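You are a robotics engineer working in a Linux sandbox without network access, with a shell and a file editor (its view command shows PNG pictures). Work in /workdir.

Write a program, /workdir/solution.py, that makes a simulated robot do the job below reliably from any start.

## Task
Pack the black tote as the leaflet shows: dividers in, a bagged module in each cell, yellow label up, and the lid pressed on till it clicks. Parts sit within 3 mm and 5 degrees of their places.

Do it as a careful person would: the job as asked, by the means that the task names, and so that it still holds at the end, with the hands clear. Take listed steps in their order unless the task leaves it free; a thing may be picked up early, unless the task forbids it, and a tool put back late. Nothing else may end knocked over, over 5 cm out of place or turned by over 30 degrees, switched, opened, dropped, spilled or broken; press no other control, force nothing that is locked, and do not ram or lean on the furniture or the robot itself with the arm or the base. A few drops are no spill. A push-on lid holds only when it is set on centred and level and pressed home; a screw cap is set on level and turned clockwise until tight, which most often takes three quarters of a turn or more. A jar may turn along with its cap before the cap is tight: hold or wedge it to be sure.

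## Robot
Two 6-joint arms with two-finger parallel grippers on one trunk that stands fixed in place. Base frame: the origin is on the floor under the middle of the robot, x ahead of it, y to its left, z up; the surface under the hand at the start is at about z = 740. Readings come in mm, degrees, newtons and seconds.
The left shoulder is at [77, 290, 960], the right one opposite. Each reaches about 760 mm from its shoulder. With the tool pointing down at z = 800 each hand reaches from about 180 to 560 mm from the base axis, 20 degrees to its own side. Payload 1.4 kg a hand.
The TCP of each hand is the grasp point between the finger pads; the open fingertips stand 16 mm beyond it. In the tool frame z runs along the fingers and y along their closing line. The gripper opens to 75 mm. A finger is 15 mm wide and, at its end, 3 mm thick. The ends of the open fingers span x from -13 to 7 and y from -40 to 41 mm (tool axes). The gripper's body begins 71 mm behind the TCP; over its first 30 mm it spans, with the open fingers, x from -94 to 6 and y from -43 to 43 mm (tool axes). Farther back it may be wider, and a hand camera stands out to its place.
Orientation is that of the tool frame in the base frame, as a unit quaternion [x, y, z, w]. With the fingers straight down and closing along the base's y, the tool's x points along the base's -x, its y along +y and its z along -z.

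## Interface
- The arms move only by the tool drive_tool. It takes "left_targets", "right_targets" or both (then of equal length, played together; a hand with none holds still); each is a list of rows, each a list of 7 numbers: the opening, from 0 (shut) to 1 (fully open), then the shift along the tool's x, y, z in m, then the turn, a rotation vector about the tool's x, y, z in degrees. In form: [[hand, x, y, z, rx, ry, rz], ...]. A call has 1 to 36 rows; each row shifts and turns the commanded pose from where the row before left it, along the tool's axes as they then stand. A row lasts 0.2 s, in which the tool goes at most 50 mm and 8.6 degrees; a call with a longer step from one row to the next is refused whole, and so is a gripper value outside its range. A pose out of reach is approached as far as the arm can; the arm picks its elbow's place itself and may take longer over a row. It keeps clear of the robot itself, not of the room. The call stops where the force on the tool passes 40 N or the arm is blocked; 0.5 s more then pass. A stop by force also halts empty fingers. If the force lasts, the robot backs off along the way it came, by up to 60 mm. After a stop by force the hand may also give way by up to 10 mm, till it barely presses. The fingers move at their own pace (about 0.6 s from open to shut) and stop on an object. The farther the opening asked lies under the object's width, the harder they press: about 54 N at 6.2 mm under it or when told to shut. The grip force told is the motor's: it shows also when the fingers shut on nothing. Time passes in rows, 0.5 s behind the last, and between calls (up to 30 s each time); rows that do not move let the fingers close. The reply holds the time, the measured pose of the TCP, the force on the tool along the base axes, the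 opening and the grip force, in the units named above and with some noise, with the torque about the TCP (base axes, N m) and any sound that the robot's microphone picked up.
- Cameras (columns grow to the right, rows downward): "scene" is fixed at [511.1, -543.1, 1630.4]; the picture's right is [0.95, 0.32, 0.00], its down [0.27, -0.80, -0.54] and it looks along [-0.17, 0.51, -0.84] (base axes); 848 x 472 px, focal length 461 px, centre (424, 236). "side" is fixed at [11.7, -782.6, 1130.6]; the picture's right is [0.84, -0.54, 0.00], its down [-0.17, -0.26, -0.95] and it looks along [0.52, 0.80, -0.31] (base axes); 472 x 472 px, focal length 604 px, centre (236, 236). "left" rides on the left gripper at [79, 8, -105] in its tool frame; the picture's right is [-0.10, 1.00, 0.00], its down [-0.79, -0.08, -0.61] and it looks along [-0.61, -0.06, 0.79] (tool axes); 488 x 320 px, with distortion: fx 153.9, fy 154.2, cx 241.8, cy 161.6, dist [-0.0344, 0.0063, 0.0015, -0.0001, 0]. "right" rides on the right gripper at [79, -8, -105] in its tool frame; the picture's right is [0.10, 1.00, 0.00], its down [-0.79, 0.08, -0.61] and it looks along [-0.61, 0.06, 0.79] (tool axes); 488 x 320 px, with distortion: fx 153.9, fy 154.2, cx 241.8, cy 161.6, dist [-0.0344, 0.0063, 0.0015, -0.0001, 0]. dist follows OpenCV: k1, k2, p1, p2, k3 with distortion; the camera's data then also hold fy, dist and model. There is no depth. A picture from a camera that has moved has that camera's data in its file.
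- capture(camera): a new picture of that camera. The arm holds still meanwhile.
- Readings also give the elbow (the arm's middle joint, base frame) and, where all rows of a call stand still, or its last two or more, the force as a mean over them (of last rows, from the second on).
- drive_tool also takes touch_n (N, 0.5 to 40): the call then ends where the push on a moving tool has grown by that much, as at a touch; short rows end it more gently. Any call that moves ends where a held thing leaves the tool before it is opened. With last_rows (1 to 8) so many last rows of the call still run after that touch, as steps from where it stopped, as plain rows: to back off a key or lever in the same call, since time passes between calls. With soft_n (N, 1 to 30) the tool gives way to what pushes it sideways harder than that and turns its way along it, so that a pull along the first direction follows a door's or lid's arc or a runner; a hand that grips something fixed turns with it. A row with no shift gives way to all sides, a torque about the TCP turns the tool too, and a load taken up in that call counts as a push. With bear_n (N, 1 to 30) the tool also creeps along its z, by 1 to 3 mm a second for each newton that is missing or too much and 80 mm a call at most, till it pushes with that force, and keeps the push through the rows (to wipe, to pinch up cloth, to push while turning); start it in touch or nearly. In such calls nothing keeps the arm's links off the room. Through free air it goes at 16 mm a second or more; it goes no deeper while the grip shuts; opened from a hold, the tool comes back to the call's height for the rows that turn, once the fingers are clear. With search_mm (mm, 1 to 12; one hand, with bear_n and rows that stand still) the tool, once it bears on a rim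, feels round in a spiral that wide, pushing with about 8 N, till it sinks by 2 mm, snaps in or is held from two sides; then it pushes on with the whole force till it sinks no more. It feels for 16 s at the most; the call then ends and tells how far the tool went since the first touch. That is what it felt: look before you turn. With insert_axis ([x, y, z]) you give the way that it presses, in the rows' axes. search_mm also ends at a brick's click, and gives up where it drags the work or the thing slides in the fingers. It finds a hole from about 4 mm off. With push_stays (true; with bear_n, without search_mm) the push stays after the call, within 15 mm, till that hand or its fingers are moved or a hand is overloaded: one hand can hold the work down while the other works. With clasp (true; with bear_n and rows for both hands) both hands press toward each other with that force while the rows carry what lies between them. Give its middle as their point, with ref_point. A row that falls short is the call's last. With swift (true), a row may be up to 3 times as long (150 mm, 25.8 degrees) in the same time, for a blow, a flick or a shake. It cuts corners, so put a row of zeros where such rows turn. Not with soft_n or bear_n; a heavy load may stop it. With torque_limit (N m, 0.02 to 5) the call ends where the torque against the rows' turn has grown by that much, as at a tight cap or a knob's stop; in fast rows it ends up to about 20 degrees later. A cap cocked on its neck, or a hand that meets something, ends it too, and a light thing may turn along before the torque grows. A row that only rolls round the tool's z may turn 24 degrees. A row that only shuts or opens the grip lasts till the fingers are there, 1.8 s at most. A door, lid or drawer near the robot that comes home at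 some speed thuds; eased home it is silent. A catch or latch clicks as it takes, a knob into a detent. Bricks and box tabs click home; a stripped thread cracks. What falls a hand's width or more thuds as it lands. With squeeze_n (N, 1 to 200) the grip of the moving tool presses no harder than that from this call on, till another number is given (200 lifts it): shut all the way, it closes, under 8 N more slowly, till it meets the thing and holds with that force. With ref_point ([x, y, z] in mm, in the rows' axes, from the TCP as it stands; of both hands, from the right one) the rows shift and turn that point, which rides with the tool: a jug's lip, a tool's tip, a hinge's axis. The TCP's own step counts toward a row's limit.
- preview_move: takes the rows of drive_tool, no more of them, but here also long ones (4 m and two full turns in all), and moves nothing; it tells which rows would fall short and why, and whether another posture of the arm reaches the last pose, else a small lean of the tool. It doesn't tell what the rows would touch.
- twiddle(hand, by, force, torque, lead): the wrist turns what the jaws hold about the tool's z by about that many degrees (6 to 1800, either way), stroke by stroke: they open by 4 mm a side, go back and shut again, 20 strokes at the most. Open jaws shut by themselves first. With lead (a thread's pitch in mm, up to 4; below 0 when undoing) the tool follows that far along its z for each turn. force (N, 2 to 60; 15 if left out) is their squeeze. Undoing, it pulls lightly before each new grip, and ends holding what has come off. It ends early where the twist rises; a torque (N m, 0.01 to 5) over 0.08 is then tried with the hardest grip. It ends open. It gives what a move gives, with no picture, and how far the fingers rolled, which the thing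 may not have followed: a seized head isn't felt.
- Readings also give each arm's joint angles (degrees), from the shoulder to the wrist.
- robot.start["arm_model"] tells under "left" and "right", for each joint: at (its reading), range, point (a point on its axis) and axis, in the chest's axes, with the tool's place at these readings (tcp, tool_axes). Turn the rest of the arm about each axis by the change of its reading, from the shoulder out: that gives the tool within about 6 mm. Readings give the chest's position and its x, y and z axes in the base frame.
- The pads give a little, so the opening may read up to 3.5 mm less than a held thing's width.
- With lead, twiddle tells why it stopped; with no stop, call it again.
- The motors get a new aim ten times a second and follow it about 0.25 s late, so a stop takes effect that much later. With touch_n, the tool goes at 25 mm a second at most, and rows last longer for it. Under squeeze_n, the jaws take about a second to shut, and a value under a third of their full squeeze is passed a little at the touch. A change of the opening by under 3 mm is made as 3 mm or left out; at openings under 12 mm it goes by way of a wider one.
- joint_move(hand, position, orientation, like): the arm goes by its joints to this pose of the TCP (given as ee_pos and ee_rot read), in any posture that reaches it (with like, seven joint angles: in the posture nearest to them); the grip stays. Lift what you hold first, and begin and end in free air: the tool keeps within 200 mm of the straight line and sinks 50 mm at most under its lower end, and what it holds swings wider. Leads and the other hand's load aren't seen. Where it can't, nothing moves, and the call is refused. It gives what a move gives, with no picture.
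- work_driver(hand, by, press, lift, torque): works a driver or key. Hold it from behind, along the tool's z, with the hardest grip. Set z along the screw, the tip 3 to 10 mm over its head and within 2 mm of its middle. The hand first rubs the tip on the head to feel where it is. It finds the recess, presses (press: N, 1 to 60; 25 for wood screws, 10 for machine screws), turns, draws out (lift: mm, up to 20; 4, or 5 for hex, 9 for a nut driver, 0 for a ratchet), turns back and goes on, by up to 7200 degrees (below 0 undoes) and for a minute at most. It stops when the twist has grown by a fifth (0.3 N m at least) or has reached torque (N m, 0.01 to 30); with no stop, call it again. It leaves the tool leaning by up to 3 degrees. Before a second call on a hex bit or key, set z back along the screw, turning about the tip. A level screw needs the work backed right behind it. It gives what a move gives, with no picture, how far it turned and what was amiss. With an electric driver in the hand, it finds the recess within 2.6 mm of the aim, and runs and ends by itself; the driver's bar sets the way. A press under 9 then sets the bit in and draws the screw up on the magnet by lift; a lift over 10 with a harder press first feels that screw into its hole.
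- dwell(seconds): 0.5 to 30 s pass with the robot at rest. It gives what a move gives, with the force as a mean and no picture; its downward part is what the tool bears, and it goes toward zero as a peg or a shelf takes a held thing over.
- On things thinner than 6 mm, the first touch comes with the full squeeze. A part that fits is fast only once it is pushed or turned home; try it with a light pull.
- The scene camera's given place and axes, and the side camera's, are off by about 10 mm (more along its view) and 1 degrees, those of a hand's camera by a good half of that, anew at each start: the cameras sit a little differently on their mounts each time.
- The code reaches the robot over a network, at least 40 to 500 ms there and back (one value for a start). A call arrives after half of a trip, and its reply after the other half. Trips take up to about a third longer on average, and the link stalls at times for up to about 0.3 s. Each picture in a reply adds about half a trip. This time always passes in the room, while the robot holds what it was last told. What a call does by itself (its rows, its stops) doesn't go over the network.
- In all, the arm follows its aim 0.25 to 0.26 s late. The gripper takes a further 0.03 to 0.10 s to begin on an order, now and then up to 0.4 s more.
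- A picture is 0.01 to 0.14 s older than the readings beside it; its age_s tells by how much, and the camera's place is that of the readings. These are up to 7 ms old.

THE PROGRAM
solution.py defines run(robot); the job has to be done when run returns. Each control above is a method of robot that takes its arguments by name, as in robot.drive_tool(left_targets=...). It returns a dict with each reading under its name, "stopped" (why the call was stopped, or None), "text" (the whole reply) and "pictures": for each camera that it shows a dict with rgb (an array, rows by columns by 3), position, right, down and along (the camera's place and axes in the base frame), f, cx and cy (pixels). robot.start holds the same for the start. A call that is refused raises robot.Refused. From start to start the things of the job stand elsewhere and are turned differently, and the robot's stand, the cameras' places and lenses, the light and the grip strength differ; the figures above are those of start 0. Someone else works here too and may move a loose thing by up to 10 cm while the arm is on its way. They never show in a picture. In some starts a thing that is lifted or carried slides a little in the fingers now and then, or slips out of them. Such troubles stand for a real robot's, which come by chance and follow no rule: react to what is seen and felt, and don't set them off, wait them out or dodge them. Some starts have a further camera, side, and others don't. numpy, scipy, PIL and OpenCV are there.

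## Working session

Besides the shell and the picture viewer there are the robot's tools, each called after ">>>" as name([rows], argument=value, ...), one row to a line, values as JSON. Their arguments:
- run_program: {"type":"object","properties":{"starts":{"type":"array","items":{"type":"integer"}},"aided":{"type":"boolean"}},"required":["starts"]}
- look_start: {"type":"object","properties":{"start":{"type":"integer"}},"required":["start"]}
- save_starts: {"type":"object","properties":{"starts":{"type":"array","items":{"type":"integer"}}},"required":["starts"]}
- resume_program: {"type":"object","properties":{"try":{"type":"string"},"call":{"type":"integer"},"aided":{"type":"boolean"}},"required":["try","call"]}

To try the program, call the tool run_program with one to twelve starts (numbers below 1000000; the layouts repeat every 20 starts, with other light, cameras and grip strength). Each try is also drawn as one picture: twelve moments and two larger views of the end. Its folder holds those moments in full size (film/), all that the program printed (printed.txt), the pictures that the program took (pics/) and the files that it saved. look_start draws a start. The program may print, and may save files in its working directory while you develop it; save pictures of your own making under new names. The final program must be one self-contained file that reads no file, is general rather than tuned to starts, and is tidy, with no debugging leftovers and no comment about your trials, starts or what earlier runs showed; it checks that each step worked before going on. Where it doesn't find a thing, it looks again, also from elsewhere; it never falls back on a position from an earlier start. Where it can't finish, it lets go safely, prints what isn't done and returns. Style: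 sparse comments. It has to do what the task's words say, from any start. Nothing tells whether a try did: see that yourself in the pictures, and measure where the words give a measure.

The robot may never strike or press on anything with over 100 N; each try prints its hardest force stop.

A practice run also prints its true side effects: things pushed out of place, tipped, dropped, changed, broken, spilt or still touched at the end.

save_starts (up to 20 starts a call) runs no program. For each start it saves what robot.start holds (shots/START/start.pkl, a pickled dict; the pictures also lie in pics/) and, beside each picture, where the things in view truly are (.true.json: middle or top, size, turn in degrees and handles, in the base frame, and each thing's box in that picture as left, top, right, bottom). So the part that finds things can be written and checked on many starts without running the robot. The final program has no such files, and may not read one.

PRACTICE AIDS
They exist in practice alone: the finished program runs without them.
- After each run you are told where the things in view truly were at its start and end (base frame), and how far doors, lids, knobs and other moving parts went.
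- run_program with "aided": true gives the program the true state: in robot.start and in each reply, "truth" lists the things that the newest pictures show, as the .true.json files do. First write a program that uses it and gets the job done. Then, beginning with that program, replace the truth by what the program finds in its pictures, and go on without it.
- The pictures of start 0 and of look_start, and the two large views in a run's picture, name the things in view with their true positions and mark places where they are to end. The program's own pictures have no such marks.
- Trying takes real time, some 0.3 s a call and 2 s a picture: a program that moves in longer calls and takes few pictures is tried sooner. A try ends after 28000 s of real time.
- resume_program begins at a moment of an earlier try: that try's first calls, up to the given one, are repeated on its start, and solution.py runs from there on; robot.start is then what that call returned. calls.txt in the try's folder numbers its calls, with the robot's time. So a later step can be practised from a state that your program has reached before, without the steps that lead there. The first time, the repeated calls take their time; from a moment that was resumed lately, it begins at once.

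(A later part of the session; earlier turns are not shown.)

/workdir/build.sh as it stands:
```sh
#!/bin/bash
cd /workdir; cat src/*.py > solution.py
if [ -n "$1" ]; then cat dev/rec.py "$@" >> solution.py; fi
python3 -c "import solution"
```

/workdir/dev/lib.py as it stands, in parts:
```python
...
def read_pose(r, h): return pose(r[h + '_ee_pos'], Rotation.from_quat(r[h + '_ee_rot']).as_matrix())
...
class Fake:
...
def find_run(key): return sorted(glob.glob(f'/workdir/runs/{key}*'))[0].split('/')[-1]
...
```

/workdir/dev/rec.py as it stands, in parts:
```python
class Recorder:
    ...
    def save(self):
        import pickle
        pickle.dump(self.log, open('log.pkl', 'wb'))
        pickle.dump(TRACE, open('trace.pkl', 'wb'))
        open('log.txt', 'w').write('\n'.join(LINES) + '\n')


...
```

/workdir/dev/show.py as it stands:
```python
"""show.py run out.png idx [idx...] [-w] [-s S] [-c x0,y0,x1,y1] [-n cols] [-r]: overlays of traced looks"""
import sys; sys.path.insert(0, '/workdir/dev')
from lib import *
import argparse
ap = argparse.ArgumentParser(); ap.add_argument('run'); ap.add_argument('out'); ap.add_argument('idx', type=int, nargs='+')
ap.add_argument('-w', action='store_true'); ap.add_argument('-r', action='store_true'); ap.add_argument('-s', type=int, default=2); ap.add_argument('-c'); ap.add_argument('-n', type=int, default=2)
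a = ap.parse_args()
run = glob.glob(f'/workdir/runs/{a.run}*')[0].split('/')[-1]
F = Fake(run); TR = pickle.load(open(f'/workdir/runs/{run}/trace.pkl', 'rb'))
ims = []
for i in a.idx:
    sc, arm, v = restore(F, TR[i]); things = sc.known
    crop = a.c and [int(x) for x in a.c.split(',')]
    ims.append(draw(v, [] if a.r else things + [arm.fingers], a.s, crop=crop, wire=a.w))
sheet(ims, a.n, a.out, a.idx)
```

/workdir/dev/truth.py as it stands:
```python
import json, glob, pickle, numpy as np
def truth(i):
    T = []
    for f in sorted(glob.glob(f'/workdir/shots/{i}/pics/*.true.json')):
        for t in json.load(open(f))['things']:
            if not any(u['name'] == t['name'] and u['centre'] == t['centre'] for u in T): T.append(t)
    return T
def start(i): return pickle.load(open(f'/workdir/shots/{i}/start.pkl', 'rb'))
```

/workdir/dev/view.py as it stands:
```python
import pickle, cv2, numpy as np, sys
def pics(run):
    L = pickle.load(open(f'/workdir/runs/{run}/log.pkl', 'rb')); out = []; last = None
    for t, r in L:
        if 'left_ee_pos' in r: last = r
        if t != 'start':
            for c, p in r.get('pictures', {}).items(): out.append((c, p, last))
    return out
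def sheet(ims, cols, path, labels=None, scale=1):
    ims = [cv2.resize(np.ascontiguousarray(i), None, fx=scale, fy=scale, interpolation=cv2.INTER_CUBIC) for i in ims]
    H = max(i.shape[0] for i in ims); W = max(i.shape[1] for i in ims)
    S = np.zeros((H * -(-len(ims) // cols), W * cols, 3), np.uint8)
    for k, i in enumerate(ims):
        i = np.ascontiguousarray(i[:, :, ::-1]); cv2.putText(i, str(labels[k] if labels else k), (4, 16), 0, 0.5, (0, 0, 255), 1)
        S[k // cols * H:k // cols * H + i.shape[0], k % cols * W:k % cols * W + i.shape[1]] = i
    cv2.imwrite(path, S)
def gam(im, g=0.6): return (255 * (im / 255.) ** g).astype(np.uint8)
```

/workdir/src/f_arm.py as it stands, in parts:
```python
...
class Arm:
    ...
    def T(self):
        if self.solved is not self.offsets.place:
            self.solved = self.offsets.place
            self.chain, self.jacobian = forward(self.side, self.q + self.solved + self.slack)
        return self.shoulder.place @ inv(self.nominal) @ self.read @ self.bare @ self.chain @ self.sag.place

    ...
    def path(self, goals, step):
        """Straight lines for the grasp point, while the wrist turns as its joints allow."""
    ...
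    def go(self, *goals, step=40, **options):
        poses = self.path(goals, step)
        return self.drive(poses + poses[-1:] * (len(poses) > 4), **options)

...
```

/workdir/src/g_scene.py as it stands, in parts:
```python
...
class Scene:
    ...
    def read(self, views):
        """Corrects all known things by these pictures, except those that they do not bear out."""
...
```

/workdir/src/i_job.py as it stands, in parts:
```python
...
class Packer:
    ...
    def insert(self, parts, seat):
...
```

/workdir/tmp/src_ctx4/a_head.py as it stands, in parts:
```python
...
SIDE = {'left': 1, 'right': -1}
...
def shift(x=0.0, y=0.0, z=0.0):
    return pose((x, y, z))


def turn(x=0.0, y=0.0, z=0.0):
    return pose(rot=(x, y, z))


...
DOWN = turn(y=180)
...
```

>>> run_program(starts=[0,11,1,17], aided=true)

```text
start 0: the program ran to its end; ended at 772 s after 603 calls; force stops 1, the hardest at 40 N; side effects: none; picture: runs/013_start0/film.png
truly, at the start (base frame, mm): short divider middle [426.0, 283.0, 772.0], turned -126.0 degrees; long divider middle [458.0, 261.0, 772.0], turned -126.0 degrees; long divider middle [487.0, 240.0, 772.0], turned -126.0 degrees; long divider middle [516.0, 219.0, 772.0], turned -126.0 degrees; bagged module middle [334.0, -283.0, 774.0], turned -73.0 degrees; bagged module middle [386.0, -267.0, 774.0], turned -73.0 degrees; bagged module middle [437.0, -252.0, 774.0], turned -73.0 degrees; bagged module middle [489.0, -236.0, 774.0], turned -73.0 degrees; bagged module middle [365.0, -383.0, 774.0], turned -73.0 degrees; bagged module middle [416.0, -367.0, 774.0], turned -73.0 degrees; bagged module middle [468.0, -351.0, 774.0], turned -73.0 degrees; bagged module middle [519.0, -335.0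, 774.0], turned -73.0 degrees; blue lid middle [301.0, -58.0, 758.0], turned -95.0 degrees; divider holder middle [471.0, 251.0, 751.0], turned -126.0 degrees; black tote middle [480.0, -20.0, 777.0], turned -90.0 degrees; bag holder middle [427.0, -309.0, 747.0], turned -73.0 degrees
truly, at the end (base frame, mm): short divider middle [481.0, -19.0, 773.0], turned 180.0 degrees; long divider middle [481.0, -19.0, 773.0], turned -90.0 degrees; long divider middle [512.0, -20.0, 773.0], turned -90.0 degrees; long divider middle [450.0, -19.0, 773.0], turned 90.0 degrees; bagged module middle [437.0, 25.0, 776.0], turned -90.0 degrees; bagged module middle [466.0, 26.0, 776.0], turned -91.0 degrees; bagged module middle [497.0, 26.0, 776.0], turned -91.0 degrees; bagged module middle [527.0, 25.0, 776.0], turned -90.0 degrees; bagged module middle [438.0, -62.0, 776.0], turned -90.0 degrees; bagged module middle [466.0, -61.0, 776.0], turned -91.0 degrees; bagged module middle [496.0, -61.0, 776.0], turned -90.0 degrees; bagged module middle [525.0, -61.0, 776.0], turned -89.0 degrees; blue lid middle [481.0, -19.0, 821.0], turned -90.0 degrees; divider holder middle [471.0, 251.0, 751.0], turned -126.0 degrees; bag holder middle [427.0, -309.0, 747.0], turned -73.0 degrees; scrap tray middle [395.0, 650.0, 754.0], turned -93.0 degrees

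start 11: the program ran to its end; ended at 366 s after 283 calls; force stops 0; side effects: bagged module is still touched; picture: runs/013_start11/film.png
truly, at the start (base frame, mm): short divider middle [353.0, 228.0, 772.0], turned -56.0 degrees; long divider middle [386.0, 250.0, 772.0], turned -56.0 degrees; long divider middle [416.0, 270.0, 772.0], turned -56.0 degrees; long divider middle [446.0, 290.0, 772.0], turned -56.0 degrees; bagged module middle [241.0, -243.0, 774.0], turned -104.0 degrees; bagged module middle [294.0, -256.0, 774.0], turned -104.0 degrees; bagged module middle [346.0, -269.0, 774.0], turned -104.0 degrees; bagged module middle [399.0, -282.0, 774.0], turned -104.0 degrees; bagged module middle [216.0, -344.0, 774.0], turned -104.0 degrees; bagged module middle [269.0, -357.0, 774.0], turned -104.0 degrees; bagged module middle [321.0, -370.0, 774.0], turned -104.0 degrees; bagged module middle [374.0, -383.0, 774.0], turned -104.0 degrees; blue lid middle [265.0, -26.0, 758.0], turned -79.0 degrees; black tote middle [430.0, -20.0, 777.0], turned -90.0 degrees; bag holder middle [308.0, -313.0, 747.0], turned -104.0 degrees; divider holder middle [400.0, 259.0, 751.0], turned -56.0 degrees
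truly, at the end (base frame, mm): short divider middle [431.0, -21.0, 773.0], turned 0.0 degrees; long divider middle [462.0, -21.0, 773.0], turned -90.0 degrees; long divider middle [431.0, -20.0, 773.0], turned -90.0 degrees; long divider middle [400.0, -21.0, 773.0], turned -90.0 degrees; bagged module middle [241.0, -243.0, 774.0], turned -104.0 degrees; bagged module middle [294.0, -256.0, 774.0], turned -104.0 degrees; bagged module middle [443.0, 20.0, 832.0], turned -90.0 degrees; bagged module middle [474.0, 24.0, 776.0], turned -91.0 degrees; bagged module middle [216.0, -344.0, 774.0], turned -104.0 degrees; bagged module middle [269.0, -357.0, 774.0], turned -104.0 degrees; bagged module middle [321.0, -370.0, 774.0], turned -104.0 degrees; bagged module middle [374.0, -383.0, 774.0], turned -104.0 degrees; blue lid middle [265.0, -26.0, 758.0], turned -79.0 degrees; black tote middle [431.0, -20.0, 777.0], turned -90.0 degrees; divider holder middle [400.0, 259.0, 751.0], turned -56.0 degrees; tote leaflet middle [636.0, -112.0, 873.0], turned -87.0 degrees
Trouble('blocked')

start 1: the program ran to its end; ended at 454 s after 285 calls; force stops 0; side effects: long divider is still touched; long divider is still touched; picture: runs/013_start1/film.png
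truly, at the start (base frame, mm): short divider middle [321.0, 191.0, 772.0], turned -100.0 degrees; long divider middle [360.0, 184.0, 772.0], turned -100.0 degrees; long divider middle [395.0, 178.0, 772.0], turned -100.0 degrees; long divider middle [431.0, 172.0, 772.0], turned -100.0 degrees; bagged module middle [262.0, -396.0, 774.0], turned -74.0 degrees; bagged module middle [314.0, -381.0, 774.0], turned -74.0 degrees; bagged module middle [366.0, -366.0, 774.0], turned -74.0 degrees; bagged module middle [418.0, -350.0, 774.0], turned -74.0 degrees; bagged module middle [292.0, -496.0, 774.0], turned -74.0 degrees; bagged module middle [344.0, -481.0, 774.0], turned -74.0 degrees; bagged module middle [395.0, -465.0, 774.0], turned -74.0 degrees; bagged module middle [447.0, -450.0, 774.0], turned -74.0 degrees; blue lid middle [243.0, -150.0, 758.0], turned -90.0 degrees; bag holder middle [355.0, -423.0, 747.0], turned -74.0 degrees; black tote middle [430.0, -120.0, 777.0], turned -90.0 degrees; divider holder middle [376.0, 182.0, 751.0], turned -100.0 degrees
truly, at the end (base frame, mm): short divider middle [311.0, -423.0, 815.0], turned -163.0 degrees; long divider middle [341.0, -414.0, 819.0], turned -73.0 degrees; long divider middle [282.0, -433.0, 811.0], turned -73.0 degrees; long divider middle [311.0, -423.0, 818.0], turned -73.0 degrees; bagged module middle [243.0, -404.0, 765.0], turned -73.0 degrees; bagged module middle [304.0, -386.0, 765.0], turned -74.0 degrees; bagged module middle [313.0, -377.0, 818.0], turned -73.0 degrees; bagged module middle [340.0, -368.0, 822.0], turned -73.0 degrees; bagged module middle [267.0, -513.0, 764.0], turned -76.0 degrees; bagged module middle [362.0, -545.0, 772.0], turned -73.0 degrees; bagged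 module middle [413.0, -529.0, 773.0], turned -73.0 degrees; bagged module middle [450.0, -460.0, 774.0], turned -72.0 degrees; blue lid middle [243.0, -150.0, 758.0], turned -90.0 degrees; black tote middle [311.0, -424.0, 817.0], turned -73.0 degrees; bag holder middle [355.0, -423.0, 747.0], turned -73.0 degrees; divider holder middle [376.0, 182.0, 751.0], turned -100.0 degrees
Trouble('not seen')

start 17: the program ran to its end; ended at 111 s after 79 calls; force stops 0; side effects: none; picture: runs/013_start17/film.png
truly, at the start (base frame, mm): short divider middle [488.0, 210.0, 772.0], turned -82.0 degrees; long divider middle [527.0, 216.0, 772.0], turned -82.0 degrees; long divider middle [562.0, 221.0, 772.0], turned -82.0 degrees; long divider middle [598.0, 227.0, 772.0], turned -82.0 degrees; bagged module middle [482.0, -366.0, 774.0], turned -79.0 degrees; bagged module middle [535.0, -356.0, 774.0], turned -79.0 degrees; bagged module middle [588.0, -346.0, 774.0], turned -79.0 degrees; bagged module middle [641.0, -336.0, 774.0], turned -79.0 degrees; bagged module middle [501.0, -468.0, 774.0], turned -79.0 degrees; bagged module middle [554.0, -458.0, 774.0], turned -79.0 degrees; bagged module middle [608.0, -448.0, 774.0], turned -79.0 degrees; bagged module middle [661.0, -438.0, 774.0], turned -79.0 degrees; blue lid middle [396.0, -69.0, 758.0], turned -83.0 degrees; scrap tray middle [495.0, 600.0, 754.0], turned -93.0 degrees; divider holder middle [543.0, 219.0, 751.0], turned -82.0 degrees; bag holder middle [571.0, -402.0, 747.0], turned -79.0 degrees
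truly, at the end (base frame, mm): short divider middle [582.0, -70.0, 773.0], turned 180.0 degrees; long divider middle [506.0, 196.0, 772.0], turned -83.0 degrees; long divider middle [542.0, 200.0, 772.0], turned -83.0 degrees; long divider middle [578.0, 205.0, 772.0], turned -83.0 degrees; bagged module middle [482.0, -366.0, 774.0], turned -79.0 degrees; bagged module middle [535.0, -356.0, 774.0], turned -79.0 degrees; bagged module middle [588.0, -346.0, 774.0], turned -79.0 degrees; bagged module middle [641.0, -336.0, 774.0], turned -79.0 degrees; bagged module middle [501.0, -468.0, 774.0], turned -79.0 degrees; bagged module middle [554.0, -458.0, 774.0], turned -79.0 degrees; bagged module middle [608.0, -448.0, 774.0], turned -79.0 degrees; bagged module middle [661.0, -438.0, 774.0], turned -79.0 degrees; blue lid middle [396.0, -69.0, 758.0], turned -83.0 degrees; divider holder middle [526.0, 194.0, 751.0], turned -83.0 degrees; black tote middle [581.0, -70.0, 777.0], turned -90.0 degrees; tote leaflet middle [829.0, -97.0, 873.0], turned -97.0 degrees
Trouble('not seen')
```

```bash
cd /workdir && tail -32 runs/013_start0/log.txt | cut -c1-200; echo ---- 1; grep -n "release\|PLACED\|TEXT\|plan\|gripped" runs/013_start1/log.txt | tail -14 | cut -c1-220; echo; tail -32 runs/013_start1/log.txt | head -22 | cut -c1-200
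```

```text
p125 gripped 11.30 53.90 [-0.3 -0.2 0.4] [0.0 0.3 -0.2 0.0 -0.3 -0.3]
p125 watch left 21 (250,25,15) False
p127 held (252,269) (60,64) off [0.2 -2.4 32.7 -0.5 -0.5 -0.2]
p127   low [-1.8 -0.5 26.5 0.1 -0.1 -0.0] [6.6 4.7 -0.1] 0.00
p127   low [-1.6 -0.0 18.5 0.4 0.1 0.1] [1.1 0.9 -0.1] 0.00
p127   low [0.1 -1.2 15.0 -0.0 -0.1 -0.0] [6.8 3.4 -0.6] 1.48
p129 held (262,263) (55,59) off [2.3 -0.6 13.1 -0.2 -0.3 0.1]
p129   low [-0.8 -0.6 6.7 -0.2 -0.1 -0.1] [2.2 0.8 -1.0] 1.20
p129   low [-1.2 0.9 3.6 -0.1 0.2 -0.1] [5.7 3.9 -0.3] 2.04
p129   low [-1.2 0.4 2.6 -0.2 0.2 -0.1] [-2.5 -0.8 -0.5] 5.05
p129   low [-0.5 0.7 1.1 0.5 0.4 0.2] [-3.3 -2.3 -0.1] 7.61
p129   low [-0.4 0.1 0.9 0.2 0.1 0.0] [1.2 0.0 3.5] 11.34
p129   low [0.3 0.5 0.6 -0.2 -0.3 0.2] [2.0 1.1 4.3] 15.13
p129   low [-0.5 0.4 -0.2 -0.1 -0.0 -0.1] [-3.4 -3.8 2.7] 18.27
p129   low [0.0 0.6 0.1 0.1 -0.0 0.1] [1.2 0.1 5.2] 21.87
p129   low [0.0 0.1 -0.4 0.0 -0.0 -0.0] [-1.4 -1.7 5.4] 24.97
p129   low [-0.1 -0.2 -0.8 0.0 -0.0 -0.1] [1.1 0.3 9.2] 27.68
p131 held (258,259) (51,58) off [0.8 -0.3 3.7 0.1 -0.1 -0.1]
p131 press False [0.2 0.2 -0.1 0.3 0.1 0.0] [-6.0 -4.9 3.3]
p131 press False [-0.2 -0.4 -0.6 0.4 0.1 -0.3] [-2.4 -2.6 8.8]
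p131 press False [0.1 -0.5 -1.5 0.2 -0.0 -0.2] [2.7 0.0 12.0]
p131 press False [0.4 -0.4 -2.2 0.0 -0.2 -0.2] [-0.1 -0.7 14.0]
p131 press False [0.2 -0.8 -2.7 -0.3 -0.2 -0.2] [1.1 -0.2 17.4]
p131 press False [0.7 -1.0 -3.3 -0.6 -0.2 -0.2] [1.2 0.2 18.3]
p131    TEXT 586 heard: snap
p131 press False [0.8 -0.1 -5.3 -0.4 -0.2 -0.3] [-3.9 -3.6 19.7]
p131 press False [0.4 -0.5 -5.9 -0.5 -0.2 -0.4] [-3.3 -2.6 24.6]
p131 press False [0.5 -0.6 -6.8 -0.5 -0.1 -0.4] [-3.9 -2.8 27.6]
p131 press False [0.8 -0.8 -7.9 -0.4 -0.2 -0.4] [-8.3 -8.3 27.9]
p133 held (107,166) (44,95) off [1.8 -1.7 -7.3 -0.5 -0.4 -0.4]
p133    TEXT 592 stopped in row 1 (right hand): the force on the tool passed its limit at 40 N (the readings are from after the stop); the commanded pose is now the measured one
p135 LID (145,226) [-2.9 -2.1 -1.6 -0.4 -0.2 -0.3]
---- 1
87:p34 PLACED long divider (144,192) [0.0 0.0 0.0 -0.0 0.0 -0.0]
89:p34 plan long divider left pitch,offset,lean,tilt (20,-28,0.00,0.00)
93:p36 gripped 2.00 54.10 [-0.7 1.1 0.9] [0.2 0.5 -1.1 -0.4 -0.0 -0.0]
112:p42 release True 747.00 [-0.7 -0.4 0.0 -0.2 0.1 -0.2] [-1.7 2.2 0.4]
113:p44 PLACED long divider (157,195) [0.0 -0.0 -0.0 0.1 0.0 -0.1]
115:p44 plan module right pitch,offset,lean,tilt (10,0,0.00,0.00)
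119:p46 gripped 20.20 31.90 [-1.5 0.1 -0.1] [0.2 -1.3 -1.2 0.2 -0.2 -0.0]
136:p52 release True 773.00 [-0.2 0.2 24.4 0.1 -0.1 -0.0] [-5.8 -2.3 -0.3]
137:p54 PLACED module (88,113) [1.4 2.5 -0.0 -0.1 0.0 0.3]
139:p54 plan module right pitch,offset,lean,tilt (0,0,0.00,0.00)
143:p56 gripped 20.20 32.10 [-0.2 0.4 -0.2] [1.0 0.4 -0.2 -0.1 -0.0 -0.1]
163:p62 release True 760.00 [0.1 0.1 8.0 -0.1 0.1 0.1] [-4.1 -2.4 -0.6]
164:p64 PLACED module (0,94) [0.0 0.0 0.0 0.0 0.0 0.0]
166:p64 plan module right pitch,offset,lean,tilt (-10,0,0.00,0.00)

p60   low [0.1 1.7 43.5 0.4 0.1 0.1] [-4.7 -2.6 -0.1] 1.95
p60   low [-0.5 0.5 37.7 0.0 0.1 -0.1] [-4.9 -3.6 -1.3] 0.16
p60 slid? [-0.9 0.0 -0.2 -0.0 1.0 0.0] (102,122) (101,116)
p62 held (101,116) (233,261) off [0.1 1.0 38.3 -0.0 1.1 0.1]
p62   low [0.6 -0.0 33.8 0.1 0.4 -0.0] [1.0 -0.3 1.4] 1.53
p62   low [0.0 -0.5 25.9 -0.3 0.0 -0.1] [0.6 1.1 0.1] 0.00
p62   low [-0.1 0.6 21.0 0.2 -0.5 -0.1] [-3.1 -3.2 -0.9] 1.02
p62   low [0.3 -0.4 18.5 0.0 -0.5 -0.1] [-0.2 0.2 1.3] 4.57
p62   low [-0.6 -1.4 11.9 -0.1 0.2 -0.2] [0.8 0.4 0.7] 3.94
p62 release True 760.00 [0.1 0.1 8.0 -0.1 0.1 0.1] [-4.1 -2.4 -0.6]
p64 PLACED module (0,94) [0.0 0.0 0.0 0.0 0.0 0.0]
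p64 SNAP 278 443.60
p64 plan module right pitch,offset,lean,tilt (-10,0,0.00,0.00)
p64 watch left 21 (250,15,28) False
p65 at part (1,65) [315.2 -380.1 745.0]
p65 Traceback (most recent call last):
  File "solution.py", line 1213, in run
    job.pack()
    ~~~~~~~~^^
  File "solution.py", line 1128, in pack
    self.insert([part for part in parts if part.parent is not scene.tote], seat)
    ~~~~~~~~~~~^^^^^^^^^^^^^^^^^^^^^^^^^^^^^^^^^^^^^^^^^^^^^^^^^^^^^^^^^^^^^^^^^
```

```bash
cd /workdir && echo ---- 11; tail -38 runs/013_start11/log.txt | head -28| cut -c1-160; echo ---- 17; grep -v "  low" runs/013_start17/log.txt | head -26 | cut -c1-200
```

```text
---- 11
p51   low [-0.5 0.5 28.5 0.2 0.2 0.2] [0.9 0.7 -0.2] 3.43
p51   low [0.5 -0.7 23.6 -0.2 0.0 -0.1] [4.1 3.2 -0.2] 2.58
p51 release True 772.00 [0.5 -0.7 23.6 -0.2 0.0 -0.1] [4.1 3.2 -0.2]
p53 PLACED module (95,124) [-0.8 -2.3 0.0 0.1 -0.0 -0.5]
p53 SNAP 245 319.40
p53 plan module right pitch,offset,lean,tilt (20,0,0.00,0.00)
p53 watch left 21 (250,25,15) False
p54 at part (80,83) [352.3 -270.3 745.0]
p55 at part (80,82) [352.2 -270.4 745.0]
p55 gripped 20.20 32.50 [-0.2 -0.6 0.2] [-0.1 -0.9 -0.2 0.4 -0.2 -0.1]
p57 held (103,138) (215,226) off [0.9 1.5 86.4 -0.0 -0.2 -0.2]
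p57   low [0.0 0.9 76.5 -0.0 -0.1 -0.0] [3.0 2.0 1.1] 0.00
p57   low [1.0 -0.5 67.8 -0.1 -0.4 -0.1] [2.0 1.9 0.2] 0.00
p57 slid? [0.6 0.0 -0.0 0.0 -0.7 0.0] (117,137) (116,136)
p59 held (117,137) (218,234) off [-0.7 -1.7 66.8 -0.1 0.0 0.2]
p59   low [-2.1 2.1 65.0 0.7 0.3 0.1] [2.7 2.3 0.1] 4.59
p59   low [0.0 -2.0 57.3 -0.2 0.0 -0.0] [-4.9 -4.1 -0.9] 2.90
p59   low [-2.3 -0.1 55.3 0.1 0.3 0.2] [0.2 -0.2 0.2] 6.87
p59   low [-2.2 0.2 52.9 0.2 0.3 0.2] [1.2 1.5 3.1] 10.51
p59   low [-1.7 0.3 52.2 0.4 0.4 0.0] [-3.6 -1.8 2.5] 15.78
p59   low [-1.9 0.3 52.2 0.3 0.7 -0.1] [-0.8 0.9 4.1] 21.79
p59   low [-1.2 0.7 51.7 0.2 0.4 -0.1] [-4.3 -3.9 5.4] 27.26
p59   low [-1.4 0.6 51.4 0.4 0.4 -0.1] [-2.5 -2.3 6.7] 33.00
p59   low [-1.5 0.7 51.1 0.1 0.4 0.1] [-4.5 -3.5 9.2] 38.74
p59 slid? [1.2 -0.0 -1.3 0.0 -1.4 0.0] (103,135) (101,133)
p61 held (103,135) (225,239) off [3.4 -4.7 57.8 -1.6 -1.5 0.1]
p61 Traceback (most recent call last):
  File "solution.py", line 1213, in run
---- 17
p-1 fingers (163,168) [-2.3 1.0 -18.8 -0.1 -0.1 -0.0]
p-1 fingers (172,180) [3.6 -0.6 -9.5 -0.2 -0.0 0.0]
p0 search nest 0.73 1.00 [582.8 -60.3 772.7]
p1 search lid 0.85 1.00 [397.3 -65.8 755.2]
p2 search bag holder 0.71 1.00 [570.5 -397.3 774.0]
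p3 search divider holder 0.62 1.00 [542.8 222.2 770.6]
p3 plan short divider right pitch,offset,lean,tilt (35,-28,13.50,0.00)
p4 at part (43,62) [488.0 213.8 746.0]
p5 at part (40,60) [487.9 213.6 746.0]
p5 gripped 2.50 58.80 [5.5 8.3 1.2] [0.1 -1.1 3.0 0.4 -0.1 -0.6]
p5 watch left 21 (250,25,15) False
p7 held (54,65) (205,220) off [-13.0 -17.5 123.8 -3.9 4.9 1.3]
p7 slid? [2.0 -0.0 -1.5 0.1 -2.3 -0.0] (53,61) (55,62)
p9 held (53,61) (210,248) off [0.3 -0.8 64.0 0.0 0.2 0.1]
p9 slid? [2.6 -0.0 -2.5 0.0 -4.0 -0.0] (36,43) (35,46)
p11 held (36,43) (201,240) off [0.6 -0.2 38.8 0.2 -0.3 0.0]
p11 release True 747.00 [-0.0 0.8 0.4 -0.1 -0.1 -0.3] [0.1 -0.2 1.7]
p13 PLACED short divider (60,73) [-0.0 0.0 0.0 -0.1 -0.0 0.0]
p13 SNAP 71 98.60
p13 plan long divider right pitch,offset,lean,tilt (35,-45,26.25,7.75)
p14 at part (0,104) [524.2 218.7 746.0]
p14 Traceback (most recent call last):
  File "solution.py", line 1213, in run
    job.pack()
    ~~~~~~~~^^
  File "solution.py", line 1128, in pack
```

```bash
cd /workdir && cat > dev/track.py <<'E'
"""track.py run from to names...: true centres of named things at each call (aided runs), with the moving arm's state"""
import sys; sys.path.insert(0,'/workdir/dev')
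from lib import *
F=Fake(find_run(sys.argv[1])); lo,hi=int(sys.argv[2]),int(sys.argv[3])
for n in range(lo,min(hi+1,len(F.L))):
    k,r=F.L[n]
    if 'left_ee_pos' not in r: continue
    h=[h for h in SIDE if h+'_targets' in k[1]]
    if not h: print(n,k[0]); continue
    h=h[0]; T=read_pose(r,h); out=[]
    for nm in sys.argv[4:]:
        c=[x for x in r.get('truth',[]) if nm in x['name'] and ('holder' in nm or 'holder' not in x['name'])]
        if c: x=min(c,key=lambda x:np.linalg.norm(x['centre']-T[:3,3])); out.append('%s %d,%d,%d y%d t%d'%(nm[:4],*x['centre'],x['yaw'],x.get('tilt',0)))
    print(n,h[0],len(k[1][h+'_targets']),'t%.0f'%r['t'],T[:3,3].round().astype(int),'gap',r[h+'_finger_gap'],r[h+'_finger_force'],'F',r[h+'_force'],'el',r[h+'_joint angles'][3],'|',' | '.join(out))
E
python3 dev/track.py 013_start1/ 268 284 "black tote" module; python3 dev/track.py 013_start17 14 45 "divider holder" short; python3 dev/track.py 013_start11 262 280 "black tote" module
```

```text
14 r 8 t20 [ 422 -323 1024] gap 15.5 0.2 F [-2.2, -0.2, -1.6] el 78.1 | shor 488,210,772 y-82 t4
16 r 7 t28 [ 225 -406  981] gap 15.5 0.0 F [1.2, 0.1, 0.8] el 113.1 | divi 543,219,751 y-82 t0 | shor 488,210,772 y-82 t4
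17 l 10 t30 [ 437  227 1028] gap 15.2 0.0 F [-2.5, 0.2, -1.6] el 68.7 | divi 543,219,751 y-82 t0 | shor 488,210,772 y-82 t4
19 l 8 t38 [225 396 980] gap 15.2 0.1 F [0.7, 0.1, 0.3] el 112.4 | divi 543,219,751 y-82 t0 | shor 488,210,772 y-82 t4
20 r 19 t42 [485 186 854] gap 24.5 0.0 F [-3.9, -4.2, 0.1] el 28.2 | divi 543,219,751 y-82 t0 | shor 488,210,772 y-82 t4
21 dwell
23 r 2 t45 [481 192 830] gap 24.5 0.1 F [3.3, 2.5, -0.5] el 32.8 | divi 543,219,751 y-82 t0 | shor 488,210,772 y-82 t4
25 r 4 t47 [483 196 811] gap 24.5 0.0 F [-4.0, -4.2, 0.5] el 31.7 | divi 543,219,751 y-82 t0 | shor 488,210,772 y-82 t4
26 r 1 t48 [480 192 797] gap 24.5 0.0 F [3.6, 4.0, -0.9] el 33.9 | divi 543,219,751 y-82 t0 | shor 488,210,772 y-82 t4
27 r 1 t49 [484 194 808] gap 24.5 0.0 F [-2.7, -1.8, -0.2] el 31.7 | divi 543,219,751 y-82 t0 | shor 488,210,772 y-82 t4
28 r 1 t50 [482 190 798] gap 24.5 0.0 F [5.4, 6.9, -1.7] el 33.9 | divi 543,219,751 y-82 t0 | shor 488,210,772 y-82 t4
29 r 1 t50 [486 191 803] gap 24.5 0.0 F [5.6, 7.1, -1.6] el 33.9 | divi 543,219,751 y-82 t0 | shor 488,210,772 y-82 t4
30 r 2 t52 [482 190 805] gap 2.5 58.8 F [5.5, 8.3, 1.2] el 34.1 | divi 543,218,755 y-82 t3 | shor 485,210,773 y-82 t14
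31 r 6 t53 [464 177 835] gap 2.2 59.1 F [1.1, 2.4, -6.5] el 37.5 | divi 525,199,768 y-83 t14 | shor 467,195,800 y-83 t12
32 r 14 t57 [560 -53 923] gap 2.2 58.8 F [1.1, 1.0, 0.2] el 72.3 | divi 526,194,751 y-83 t0 | shor 591,-54,897 y-179 t6
33 dwell
34 l 12 t62 [446  65 884] gap 15.2 0.1 F [-2.3, 1.4, -0.5] el 70.7 | divi 526,194,751 y-83 t0 | shor 591,-54,897 y-179 t6
37 r 3 t65 [550 -65 923] gap 2.2 58.9 F [-0.1, -0.3, -0.9] el 67.6 | divi 526,194,751 y-83 t0 | shor 580,-68,895 y180 t1
38 r 2 t66 [551 -67 915] gap 2.2 58.8 F [-3.0, -2.0, 0.1] el 67.0 | divi 526,194,751 y-83 t0 | shor 580,-70,888 y180 t0
39 r 2 t67 [551 -66 907] gap 2.2 58.7 F [1.2, 1.3, 1.3] el 68.8 | divi 526,194,751 y-83 t0 | shor 580,-70,879 y180 t0
40 r 2 t68 [552 -65 903] gap 2.2 59.1 F [0.0, -0.4, 1.2] el 69.7 | divi 526,194,751 y-83 t0 | shor 582,-69,875 y-180 t1
41 r 1 t69 [550 -66 892] gap 2.2 59.2 F [-5.9, -3.3, -0.7] el 71.4 | divi 526,194,751 y-83 t0 | shor 579,-70,865 y-180 t0
42 r 2 t70 [551 -66 886] gap 2.2 59.2 F [4.4, 3.1, 0.4] el 72.3 | divi 526,194,751 y-83 t0 | shor 580,-69,857 y-180 t0
43 r 2 t71 [550 -63 878] gap 2.2 59.1 F [4.4, 2.3, 1.0] el 73.2 | divi 526,194,751 y-83 t0 | shor 581,-69,849 y-180 t0
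44 r 2 t72 [550 -63 870] gap 2.2 59.0 F [-4.2, -2.5, -0.2] el 74.6 | divi 526,194,751 y-83 t0 | shor 580,-69,842 y-180 t0
45 r 1 t73 [550 -65 869] gap 2.2 59.1 F [-1.9, 0.5, 0.8] el 74.6 | divi 526,194,751 y-83 t0 | shor 580,-69,840 y180 t0
262 r 2 t344 [444  19 878] gap 20.2 32.1 F [3.0, 2.0, 1.1] el 48.1 | blac 431,-20,777 y-90 t0 | modu 447,24,852 y-90 t1
263 r 1 t344 [443  18 869] gap 20.2 31.6 F [2.0, 1.9, 0.2] el 50.5 | blac 431,-20,777 y-90 t0 | modu 446,23,843 y-90 t0
264 r 1 t345 [444  18 868] gap 20.2 32.1 F [4.6, 3.3, 0.2] el 51.1 | blac 431,-20,777 y-90 t0 | modu 445,24,842 y-90 t0
267 r 1 t349 [443  18 868] gap 20.2 32.7 F [-3.9, -2.1, -1.6] el 51.0 | blac 431,-20,777 y-90 t0 | modu 445,24,842 y-90 t0
268 r 1 t350 [445  21 866] gap 20.2 32.4 F [2.7, 2.3, 0.1] el 51.6 | blac 431,-20,777 y-90 t0 | modu 448,26,841 y-90 t1
269 r 2 t351 [442  19 859] gap 20.2 32.1 F [-4.9, -4.1, -0.9] el 53.2 | blac 431,-20,777 y-90 t0 | modu 444,24,833 y-90 t0
270 r 2 t352 [444  20 857] gap 20.2 32.5 F [0.2, -0.2, 0.2] el 53.0 | blac 431,-20,777 y-90 t0 | modu 446,26,831 y-90 t1
271 r 2 t353 [445  19 854] gap 20.2 32.5 F [1.2, 1.5, 3.1] el 53.8 | blac 431,-20,777 y-90 t0 | modu 446,26,829 y-90 t1
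272 r 1 t354 [445  19 854] gap 20.2 32.4 F [-3.6, -1.8, 2.5] el 55.0 | blac 431,-20,777 y-90 t0 | modu 446,26,829 y-90 t1
273 r 1 t354 [445  19 854] gap 20.2 32.5 F [-0.8, 0.9, 4.1] el 54.9 | blac 431,-20,777 y-90 t0 | modu 446,26,829 y-90 t1
274 r 1 t355 [445  19 853] gap 20.2 32.2 F [-4.3, -3.9, 5.4] el 54.3 | blac 431,-20,777 y-90 t0 | modu 446,26,829 y-90 t1
275 r 2 t356 [444  19 853] gap 20.2 31.8 F [-2.5, -2.3, 6.7] el 54.9 | blac 431,-20,777 y-90 t0 | modu 446,26,829 y-90 t1
276 r 1 t357 [445  19 853] gap 20.2 32.5 F [-4.5, -3.5, 9.2] el 54.1 | blac 431,-20,777 y-90 t0 | modu 446,26,829 y-90 t1
277 r 1 t358 [442  15 861] gap 20.2 32.4 F [-5.5, -4.4, -1.9] el 49.3 | blac 431,-20,777 y-90 t0 | modu 443,21,835 y-90 t1
280 dwellTraceback (most recent call last):
  File "/workdir/dev/track.py", line 4, in <module>
    F=Fake(find_run(sys.argv[1])); lo,hi=int(sys.argv[2]),int(sys.argv[3])
  File "/workdir/dev/lib.py", line 36, in __init__
    s.L = pickle.load(open(f'/workdir/runs/{run}/log.pkl', 'rb')); s.start = s.L[0][1]
                      ~~~~^^^^^^^^^^^^^^^^^^^^^^^^^^^^^^^^^^^^^^
FileNotFoundError: [Errno 2] No such file or directory: '/workdir/runs/calls.txt/log.pkl'
```

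```bash
cd /workdir && sed -i "s#^def find_run(key): .*#def find_run(key): return key if glob.glob(f'/workdir/runs/{key}') else sorted(glob.glob(f'/workdir/runs/{key}*'))[0].split('/')[-1]#" dev/lib.py && sed -i "s#^run = glob.glob(f'/workdir/runs/{a.run}\*')\[0\].split('/')\[-1\]#run = find_run(a.run)#" dev/show.py && sed -i "s#^run = glob.glob.*#run = find_run(sys.argv[1])#" dev/err.py && python3 dev/track.py 013_start1 266 282 "black tote" module; python3 dev/err.py 013_start11 56 61; grep -n "p6[4-5]" runs/013_start1/log.txt | head -3; python3 dev/show.py 013_start1 tmp/a.png 61 62 63 64
```

```text
266 r 2 t429 [447 -65 834] gap 20.2 32.1 F [0.6, 1.1, 0.1] el 69.1 | blac 431,-119,777 y-90 t0 | modu 446,-74,802 y-90 t1
267 r 1 t430 [447 -65 828] gap 20.2 32.5 F [-3.1, -3.2, -0.9] el 70.1 | blac 431,-119,777 y-90 t0 | modu 445,-75,798 y-90 t2
268 r 2 t431 [447 -64 826] gap 20.2 32.9 F [-0.2, 0.2, 1.3] el 70.1 | blac 431,-119,777 y-90 t0 | modu 446,-74,795 y-90 t2
269 r 1 t432 [447 -64 819] gap 20.2 32.2 F [0.8, 0.4, 0.7] el 70.2 | blac 431,-119,777 y-90 t0 | modu 447,-75,789 y-90 t1
270 r 1 t433 [446 -64 816] gap 20.2 32.5 F [-1.1, -1.5, 0.2] el 70.9 | blac 431,-119,777 y-90 t0 | modu 445,-76,785 y-90 t1
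271 r 1 t434 [446 -64 816] gap 20.2 32.4 F [0.5, -0.1, -0.6] el 70.9 | blac 431,-119,777 y-90 t0 | modu 445,-76,785 y-90 t1
272 r 1 t435 [446 -63 816] gap 20.2 32.7 F [-4.1, -2.4, -0.6] el 70.9 | blac 431,-119,777 y-90 t0 | modu 446,-75,785 y-90 t1
273 r 2 t437 [446 -63 816] gap 23.1 0.0 F [1.8, 0.5, 0.9] el 71.0 | blac 430,-119,777 y-90 t0 | modu 446,-74,776 y-90 t0
274 r 3 t438 [445 -63 827] gap 23.1 0.1 F [-4.8, -3.9, -2.1] el 68.8 | blac 429,-119,788 y-90 t0 | modu 445,-74,787 y-90 t0
275 r 2 t440 [446 -60 856] gap 24.2 0.1 F [4.2, 2.9, -3.9] el 65.0 | blac 430,-113,812 y-90 t5 | modu 446,-68,814 y-90 t5
278 dwell
279 r 11 t447 [ 311 -377  865] gap 24.6 0.1 F [-2.2, 2.2, -2.2] el 139.0 | blac 311,-423,818 y-73 t8 | modu 313,-376,819 y-73 t8
280 l 1 t448 [280  30 907] gap 15.0 0.1 F [2.8, -3.6, 0.5] el 104.9 | blac 311,-423,818 y-73 t8 | modu 340,-367,823 y-73 t7
282 dwell
56 r HELD bagged d=[ 4.8 -1.4  0.4] yaw 1 tilt est 0 true 1 (103, 138) |  d=[ 4.8 -1.4  0. ] yaw 
57 l HELD bagged d=[ 4.8 -1.4  0.4] yaw 1 tilt est 0 true 1 (103, 138) |  d=[ 4.8 -1.4  0. ] yaw 
58 r HELD bagged d=[ 4.7 -1.   0.8] yaw 0 tilt est 0 true 0 (117, 137) |  d=[ 4.9 -1.4  0. ] yaw 
59 l HELD bagged d=[ 4.7 -1.   0.8] yaw 0 tilt est 0 true 0 (117, 137) |  d=[ 4.9 -1.4  0. ] yaw 
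60 r HELD bagged d=[ 4.3 -0.4  0.7] yaw 0 tilt est 2 true 2 (103, 135) |  d=[ 4.8 -1.5  0. ] yaw 
61 l HELD bagged d=[ 4.3 -0.4  1.7] yaw 0 tilt est 2 true 2 (103, 135) |  d=[ 4.8 -1.5  0. ] yaw 
164:p64 PLACED module (0,94) [0.0 0.0 0.0 0.0 0.0 0.0]
165:p64 SNAP 278 443.60
166:p64 plan module right pitch,offset,lean,tilt (-10,0,0.00,0.00)
```

View /workdir/tmp/a.png

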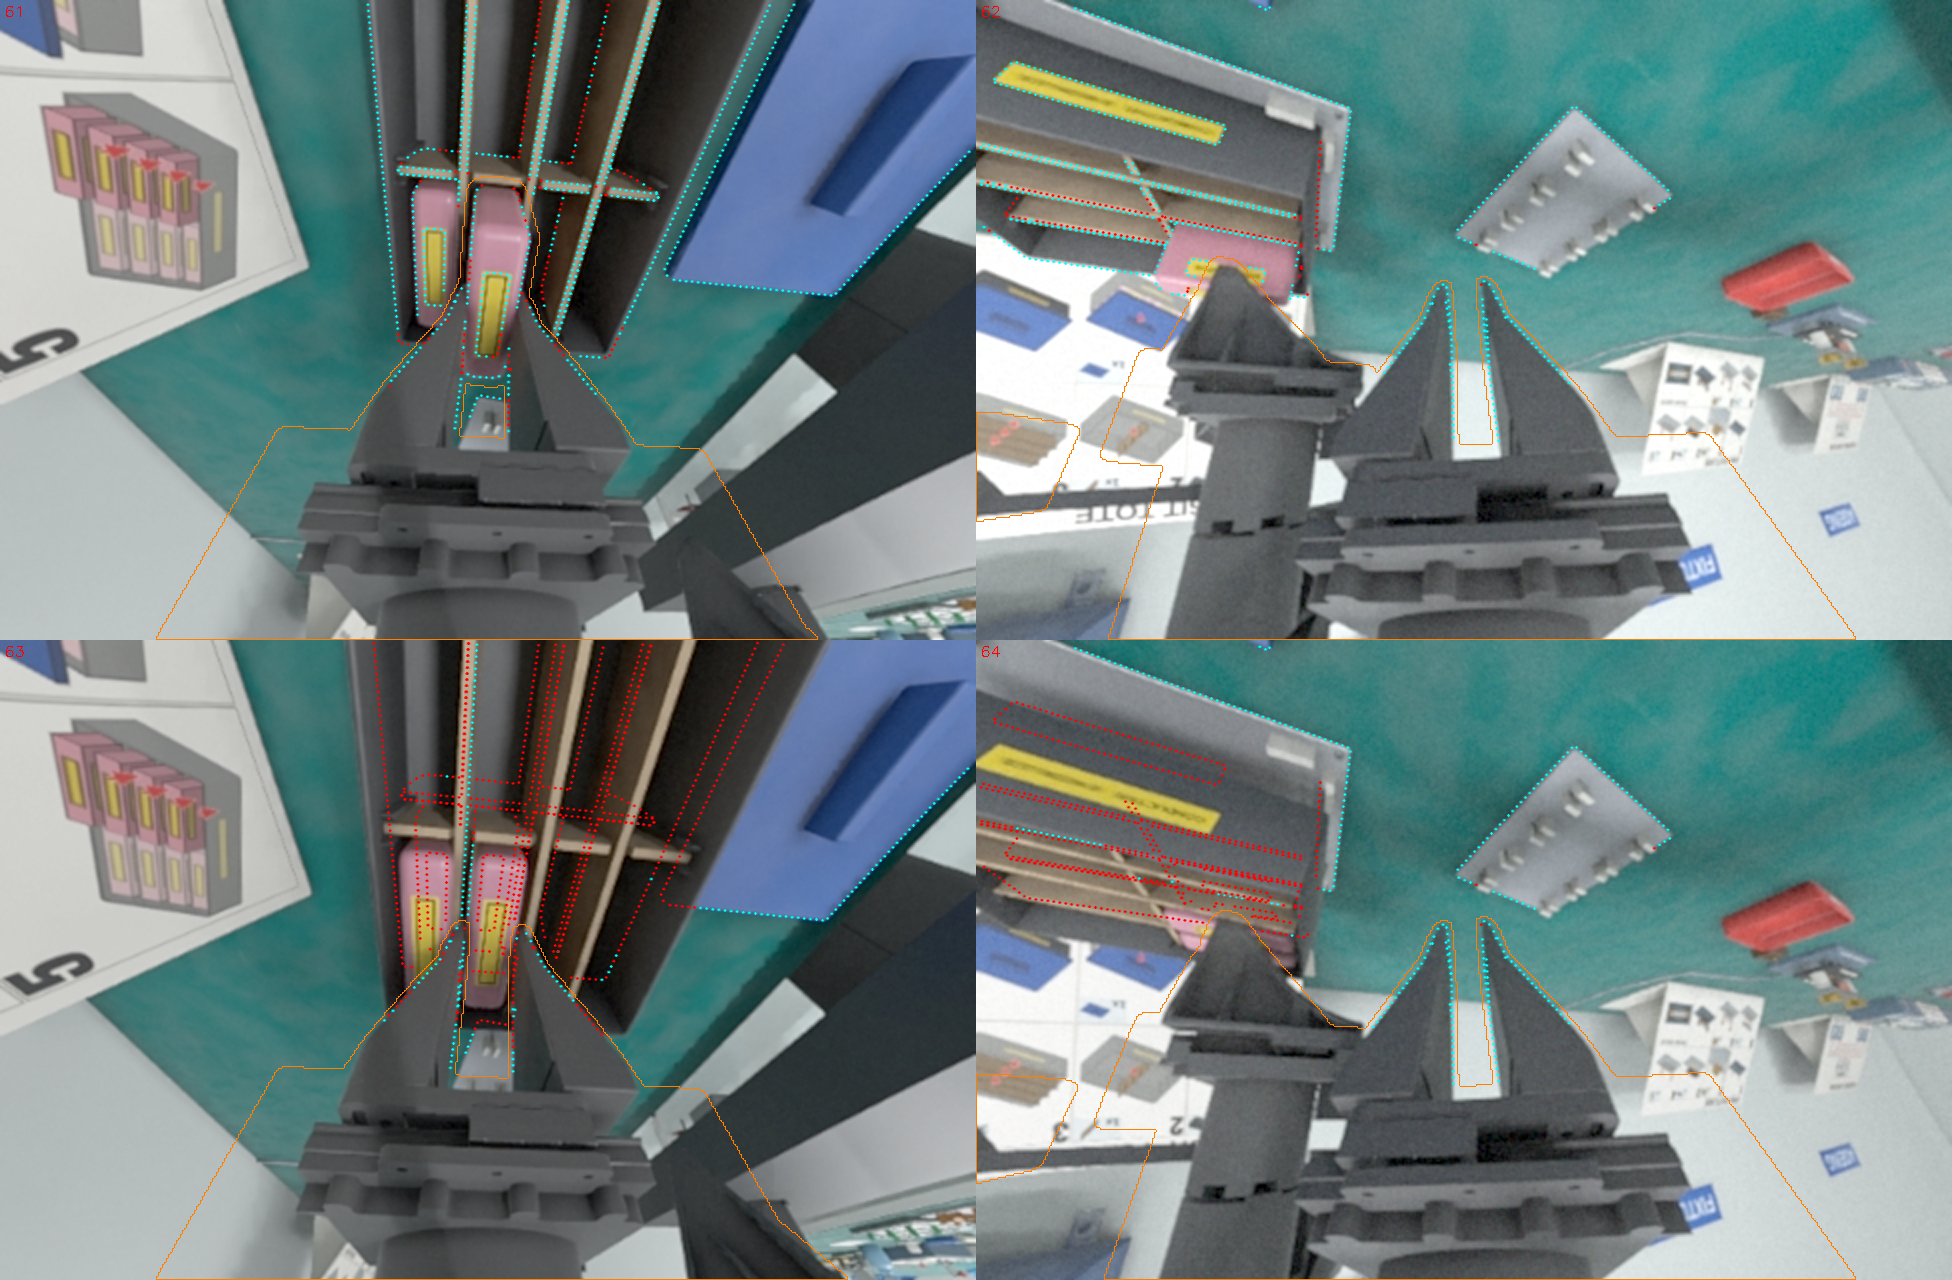

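```bash
cd /workdir && cat > dev/m_servo.py <<'E'


def run(robot):
    robot = Recorder(robot)
    sc = Scene(robot); arm = sc.arms[1]
    sc.arms[0].go(shift(220, 400, 980) @ DOWN)
    arm.go(shift(440, -30, 920) @ turn(z=90) @ turn(y=-15) @ DOWN)
    R = arm.read[:3, :3].T
    def mv(d, n, hold=0, tag=''):
        rows = [[1.0, *(R @ np.array(d, float) / n / 1000), 0, 0, 0]] * n + [[1.0, 0, 0, 0, 0, 0, 0]] * hold
        robot.drive_tool(right_targets=[[float(v) for v in r] for r in rows])
    for n in (1, 3, 10, 30):
        for rep in range(3):
            mv((0, 0, -30), n); mv((0, 0, 0), 1); mv((0, 0, 30), n); mv((0, 0, 0), 1)
    for n in (1, 6):
        for k in range(10): mv((0, 0, -4), n)
        for k in range(10): mv((0, 0, 4), n)
    for n in (1, 6):
        for ax in (0, 1):
            for sg in (1, -1, -1, 1):
                for k in range(5): mv(np.eye(3)[ax] * sg * 1.5, n)
    for k in range(10): mv((0, 0, 0), 1)
    for k in range(6): robot.dwell(seconds=1)
    robot.save()
E
./build.sh dev/m_servo.py
```

```text
(no output)
```

>>> run_program(starts=[11], aided=true)

```text
start 11: the program ran to its end; ended at 268 s after 186 calls; force stops 0; side effects: none; picture: runs/014_start11/film.png
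truly, at the start (base frame, mm): short divider middle [353.0, 228.0, 772.0], turned -56.0 degrees; long divider middle [386.0, 250.0, 772.0], turned -56.0 degrees; long divider middle [416.0, 270.0, 772.0], turned -56.0 degrees; long divider middle [446.0, 290.0, 772.0], turned -56.0 degrees; bagged module middle [241.0, -243.0, 774.0], turned -104.0 degrees; bagged module middle [294.0, -256.0, 774.0], turned -104.0 degrees; bagged module middle [346.0, -269.0, 774.0], turned -104.0 degrees; bagged module middle [399.0, -282.0, 774.0], turned -104.0 degrees; bagged module middle [216.0, -344.0, 774.0], turned -104.0 degrees; bagged module middle [269.0, -357.0, 774.0], turned -104.0 degrees; bagged module middle [321.0, -370.0, 774.0], turned -104.0 degrees; bagged module middle [374.0, -383.0, 774.0], turned -104.0 degrees; blue lid middle [265.0, -26.0, 758.0], turned -79.0 degrees; black tote middle [430.0, -20.0, 777.0], turned -90.0 degrees; bag holder middle [308.0, -313.0, 747.0], turned -104.0 degrees; divider holder middle [400.0, 259.0, 751.0], turned -56.0 degrees
truly, at the end (base frame, mm): short divider middle [353.0, 228.0, 772.0], turned -56.0 degrees; long divider middle [386.0, 250.0, 772.0], turned -56.0 degrees; long divider middle [416.0, 270.0, 772.0], turned -56.0 degrees; long divider middle [446.0, 290.0, 772.0], turned -56.0 degrees; bagged module middle [241.0, -243.0, 774.0], turned -104.0 degrees; bagged module middle [294.0, -256.0, 774.0], turned -104.0 degrees; bagged module middle [346.0, -269.0, 774.0], turned -104.0 degrees; bagged module middle [399.0, -282.0, 774.0], turned -104.0 degrees; bagged module middle [216.0, -344.0, 774.0], turned -104.0 degrees; bagged module middle [269.0, -357.0, 774.0], turned -104.0 degrees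; bagged module middle [321.0, -370.0, 774.0], turned -104.0 degrees; bagged module middle [374.0, -383.0, 774.0], turned -104.0 degrees; blue lid middle [265.0, -26.0, 758.0], turned -79.0 degrees; black tote middle [430.0, -20.0, 777.0], turned -90.0 degrees; tote leaflet middle [636.0, -112.0, 873.0], turned -87.0 degrees; divider holder middle [400.0, 259.0, 751.0], turned -56.0 degrees
```

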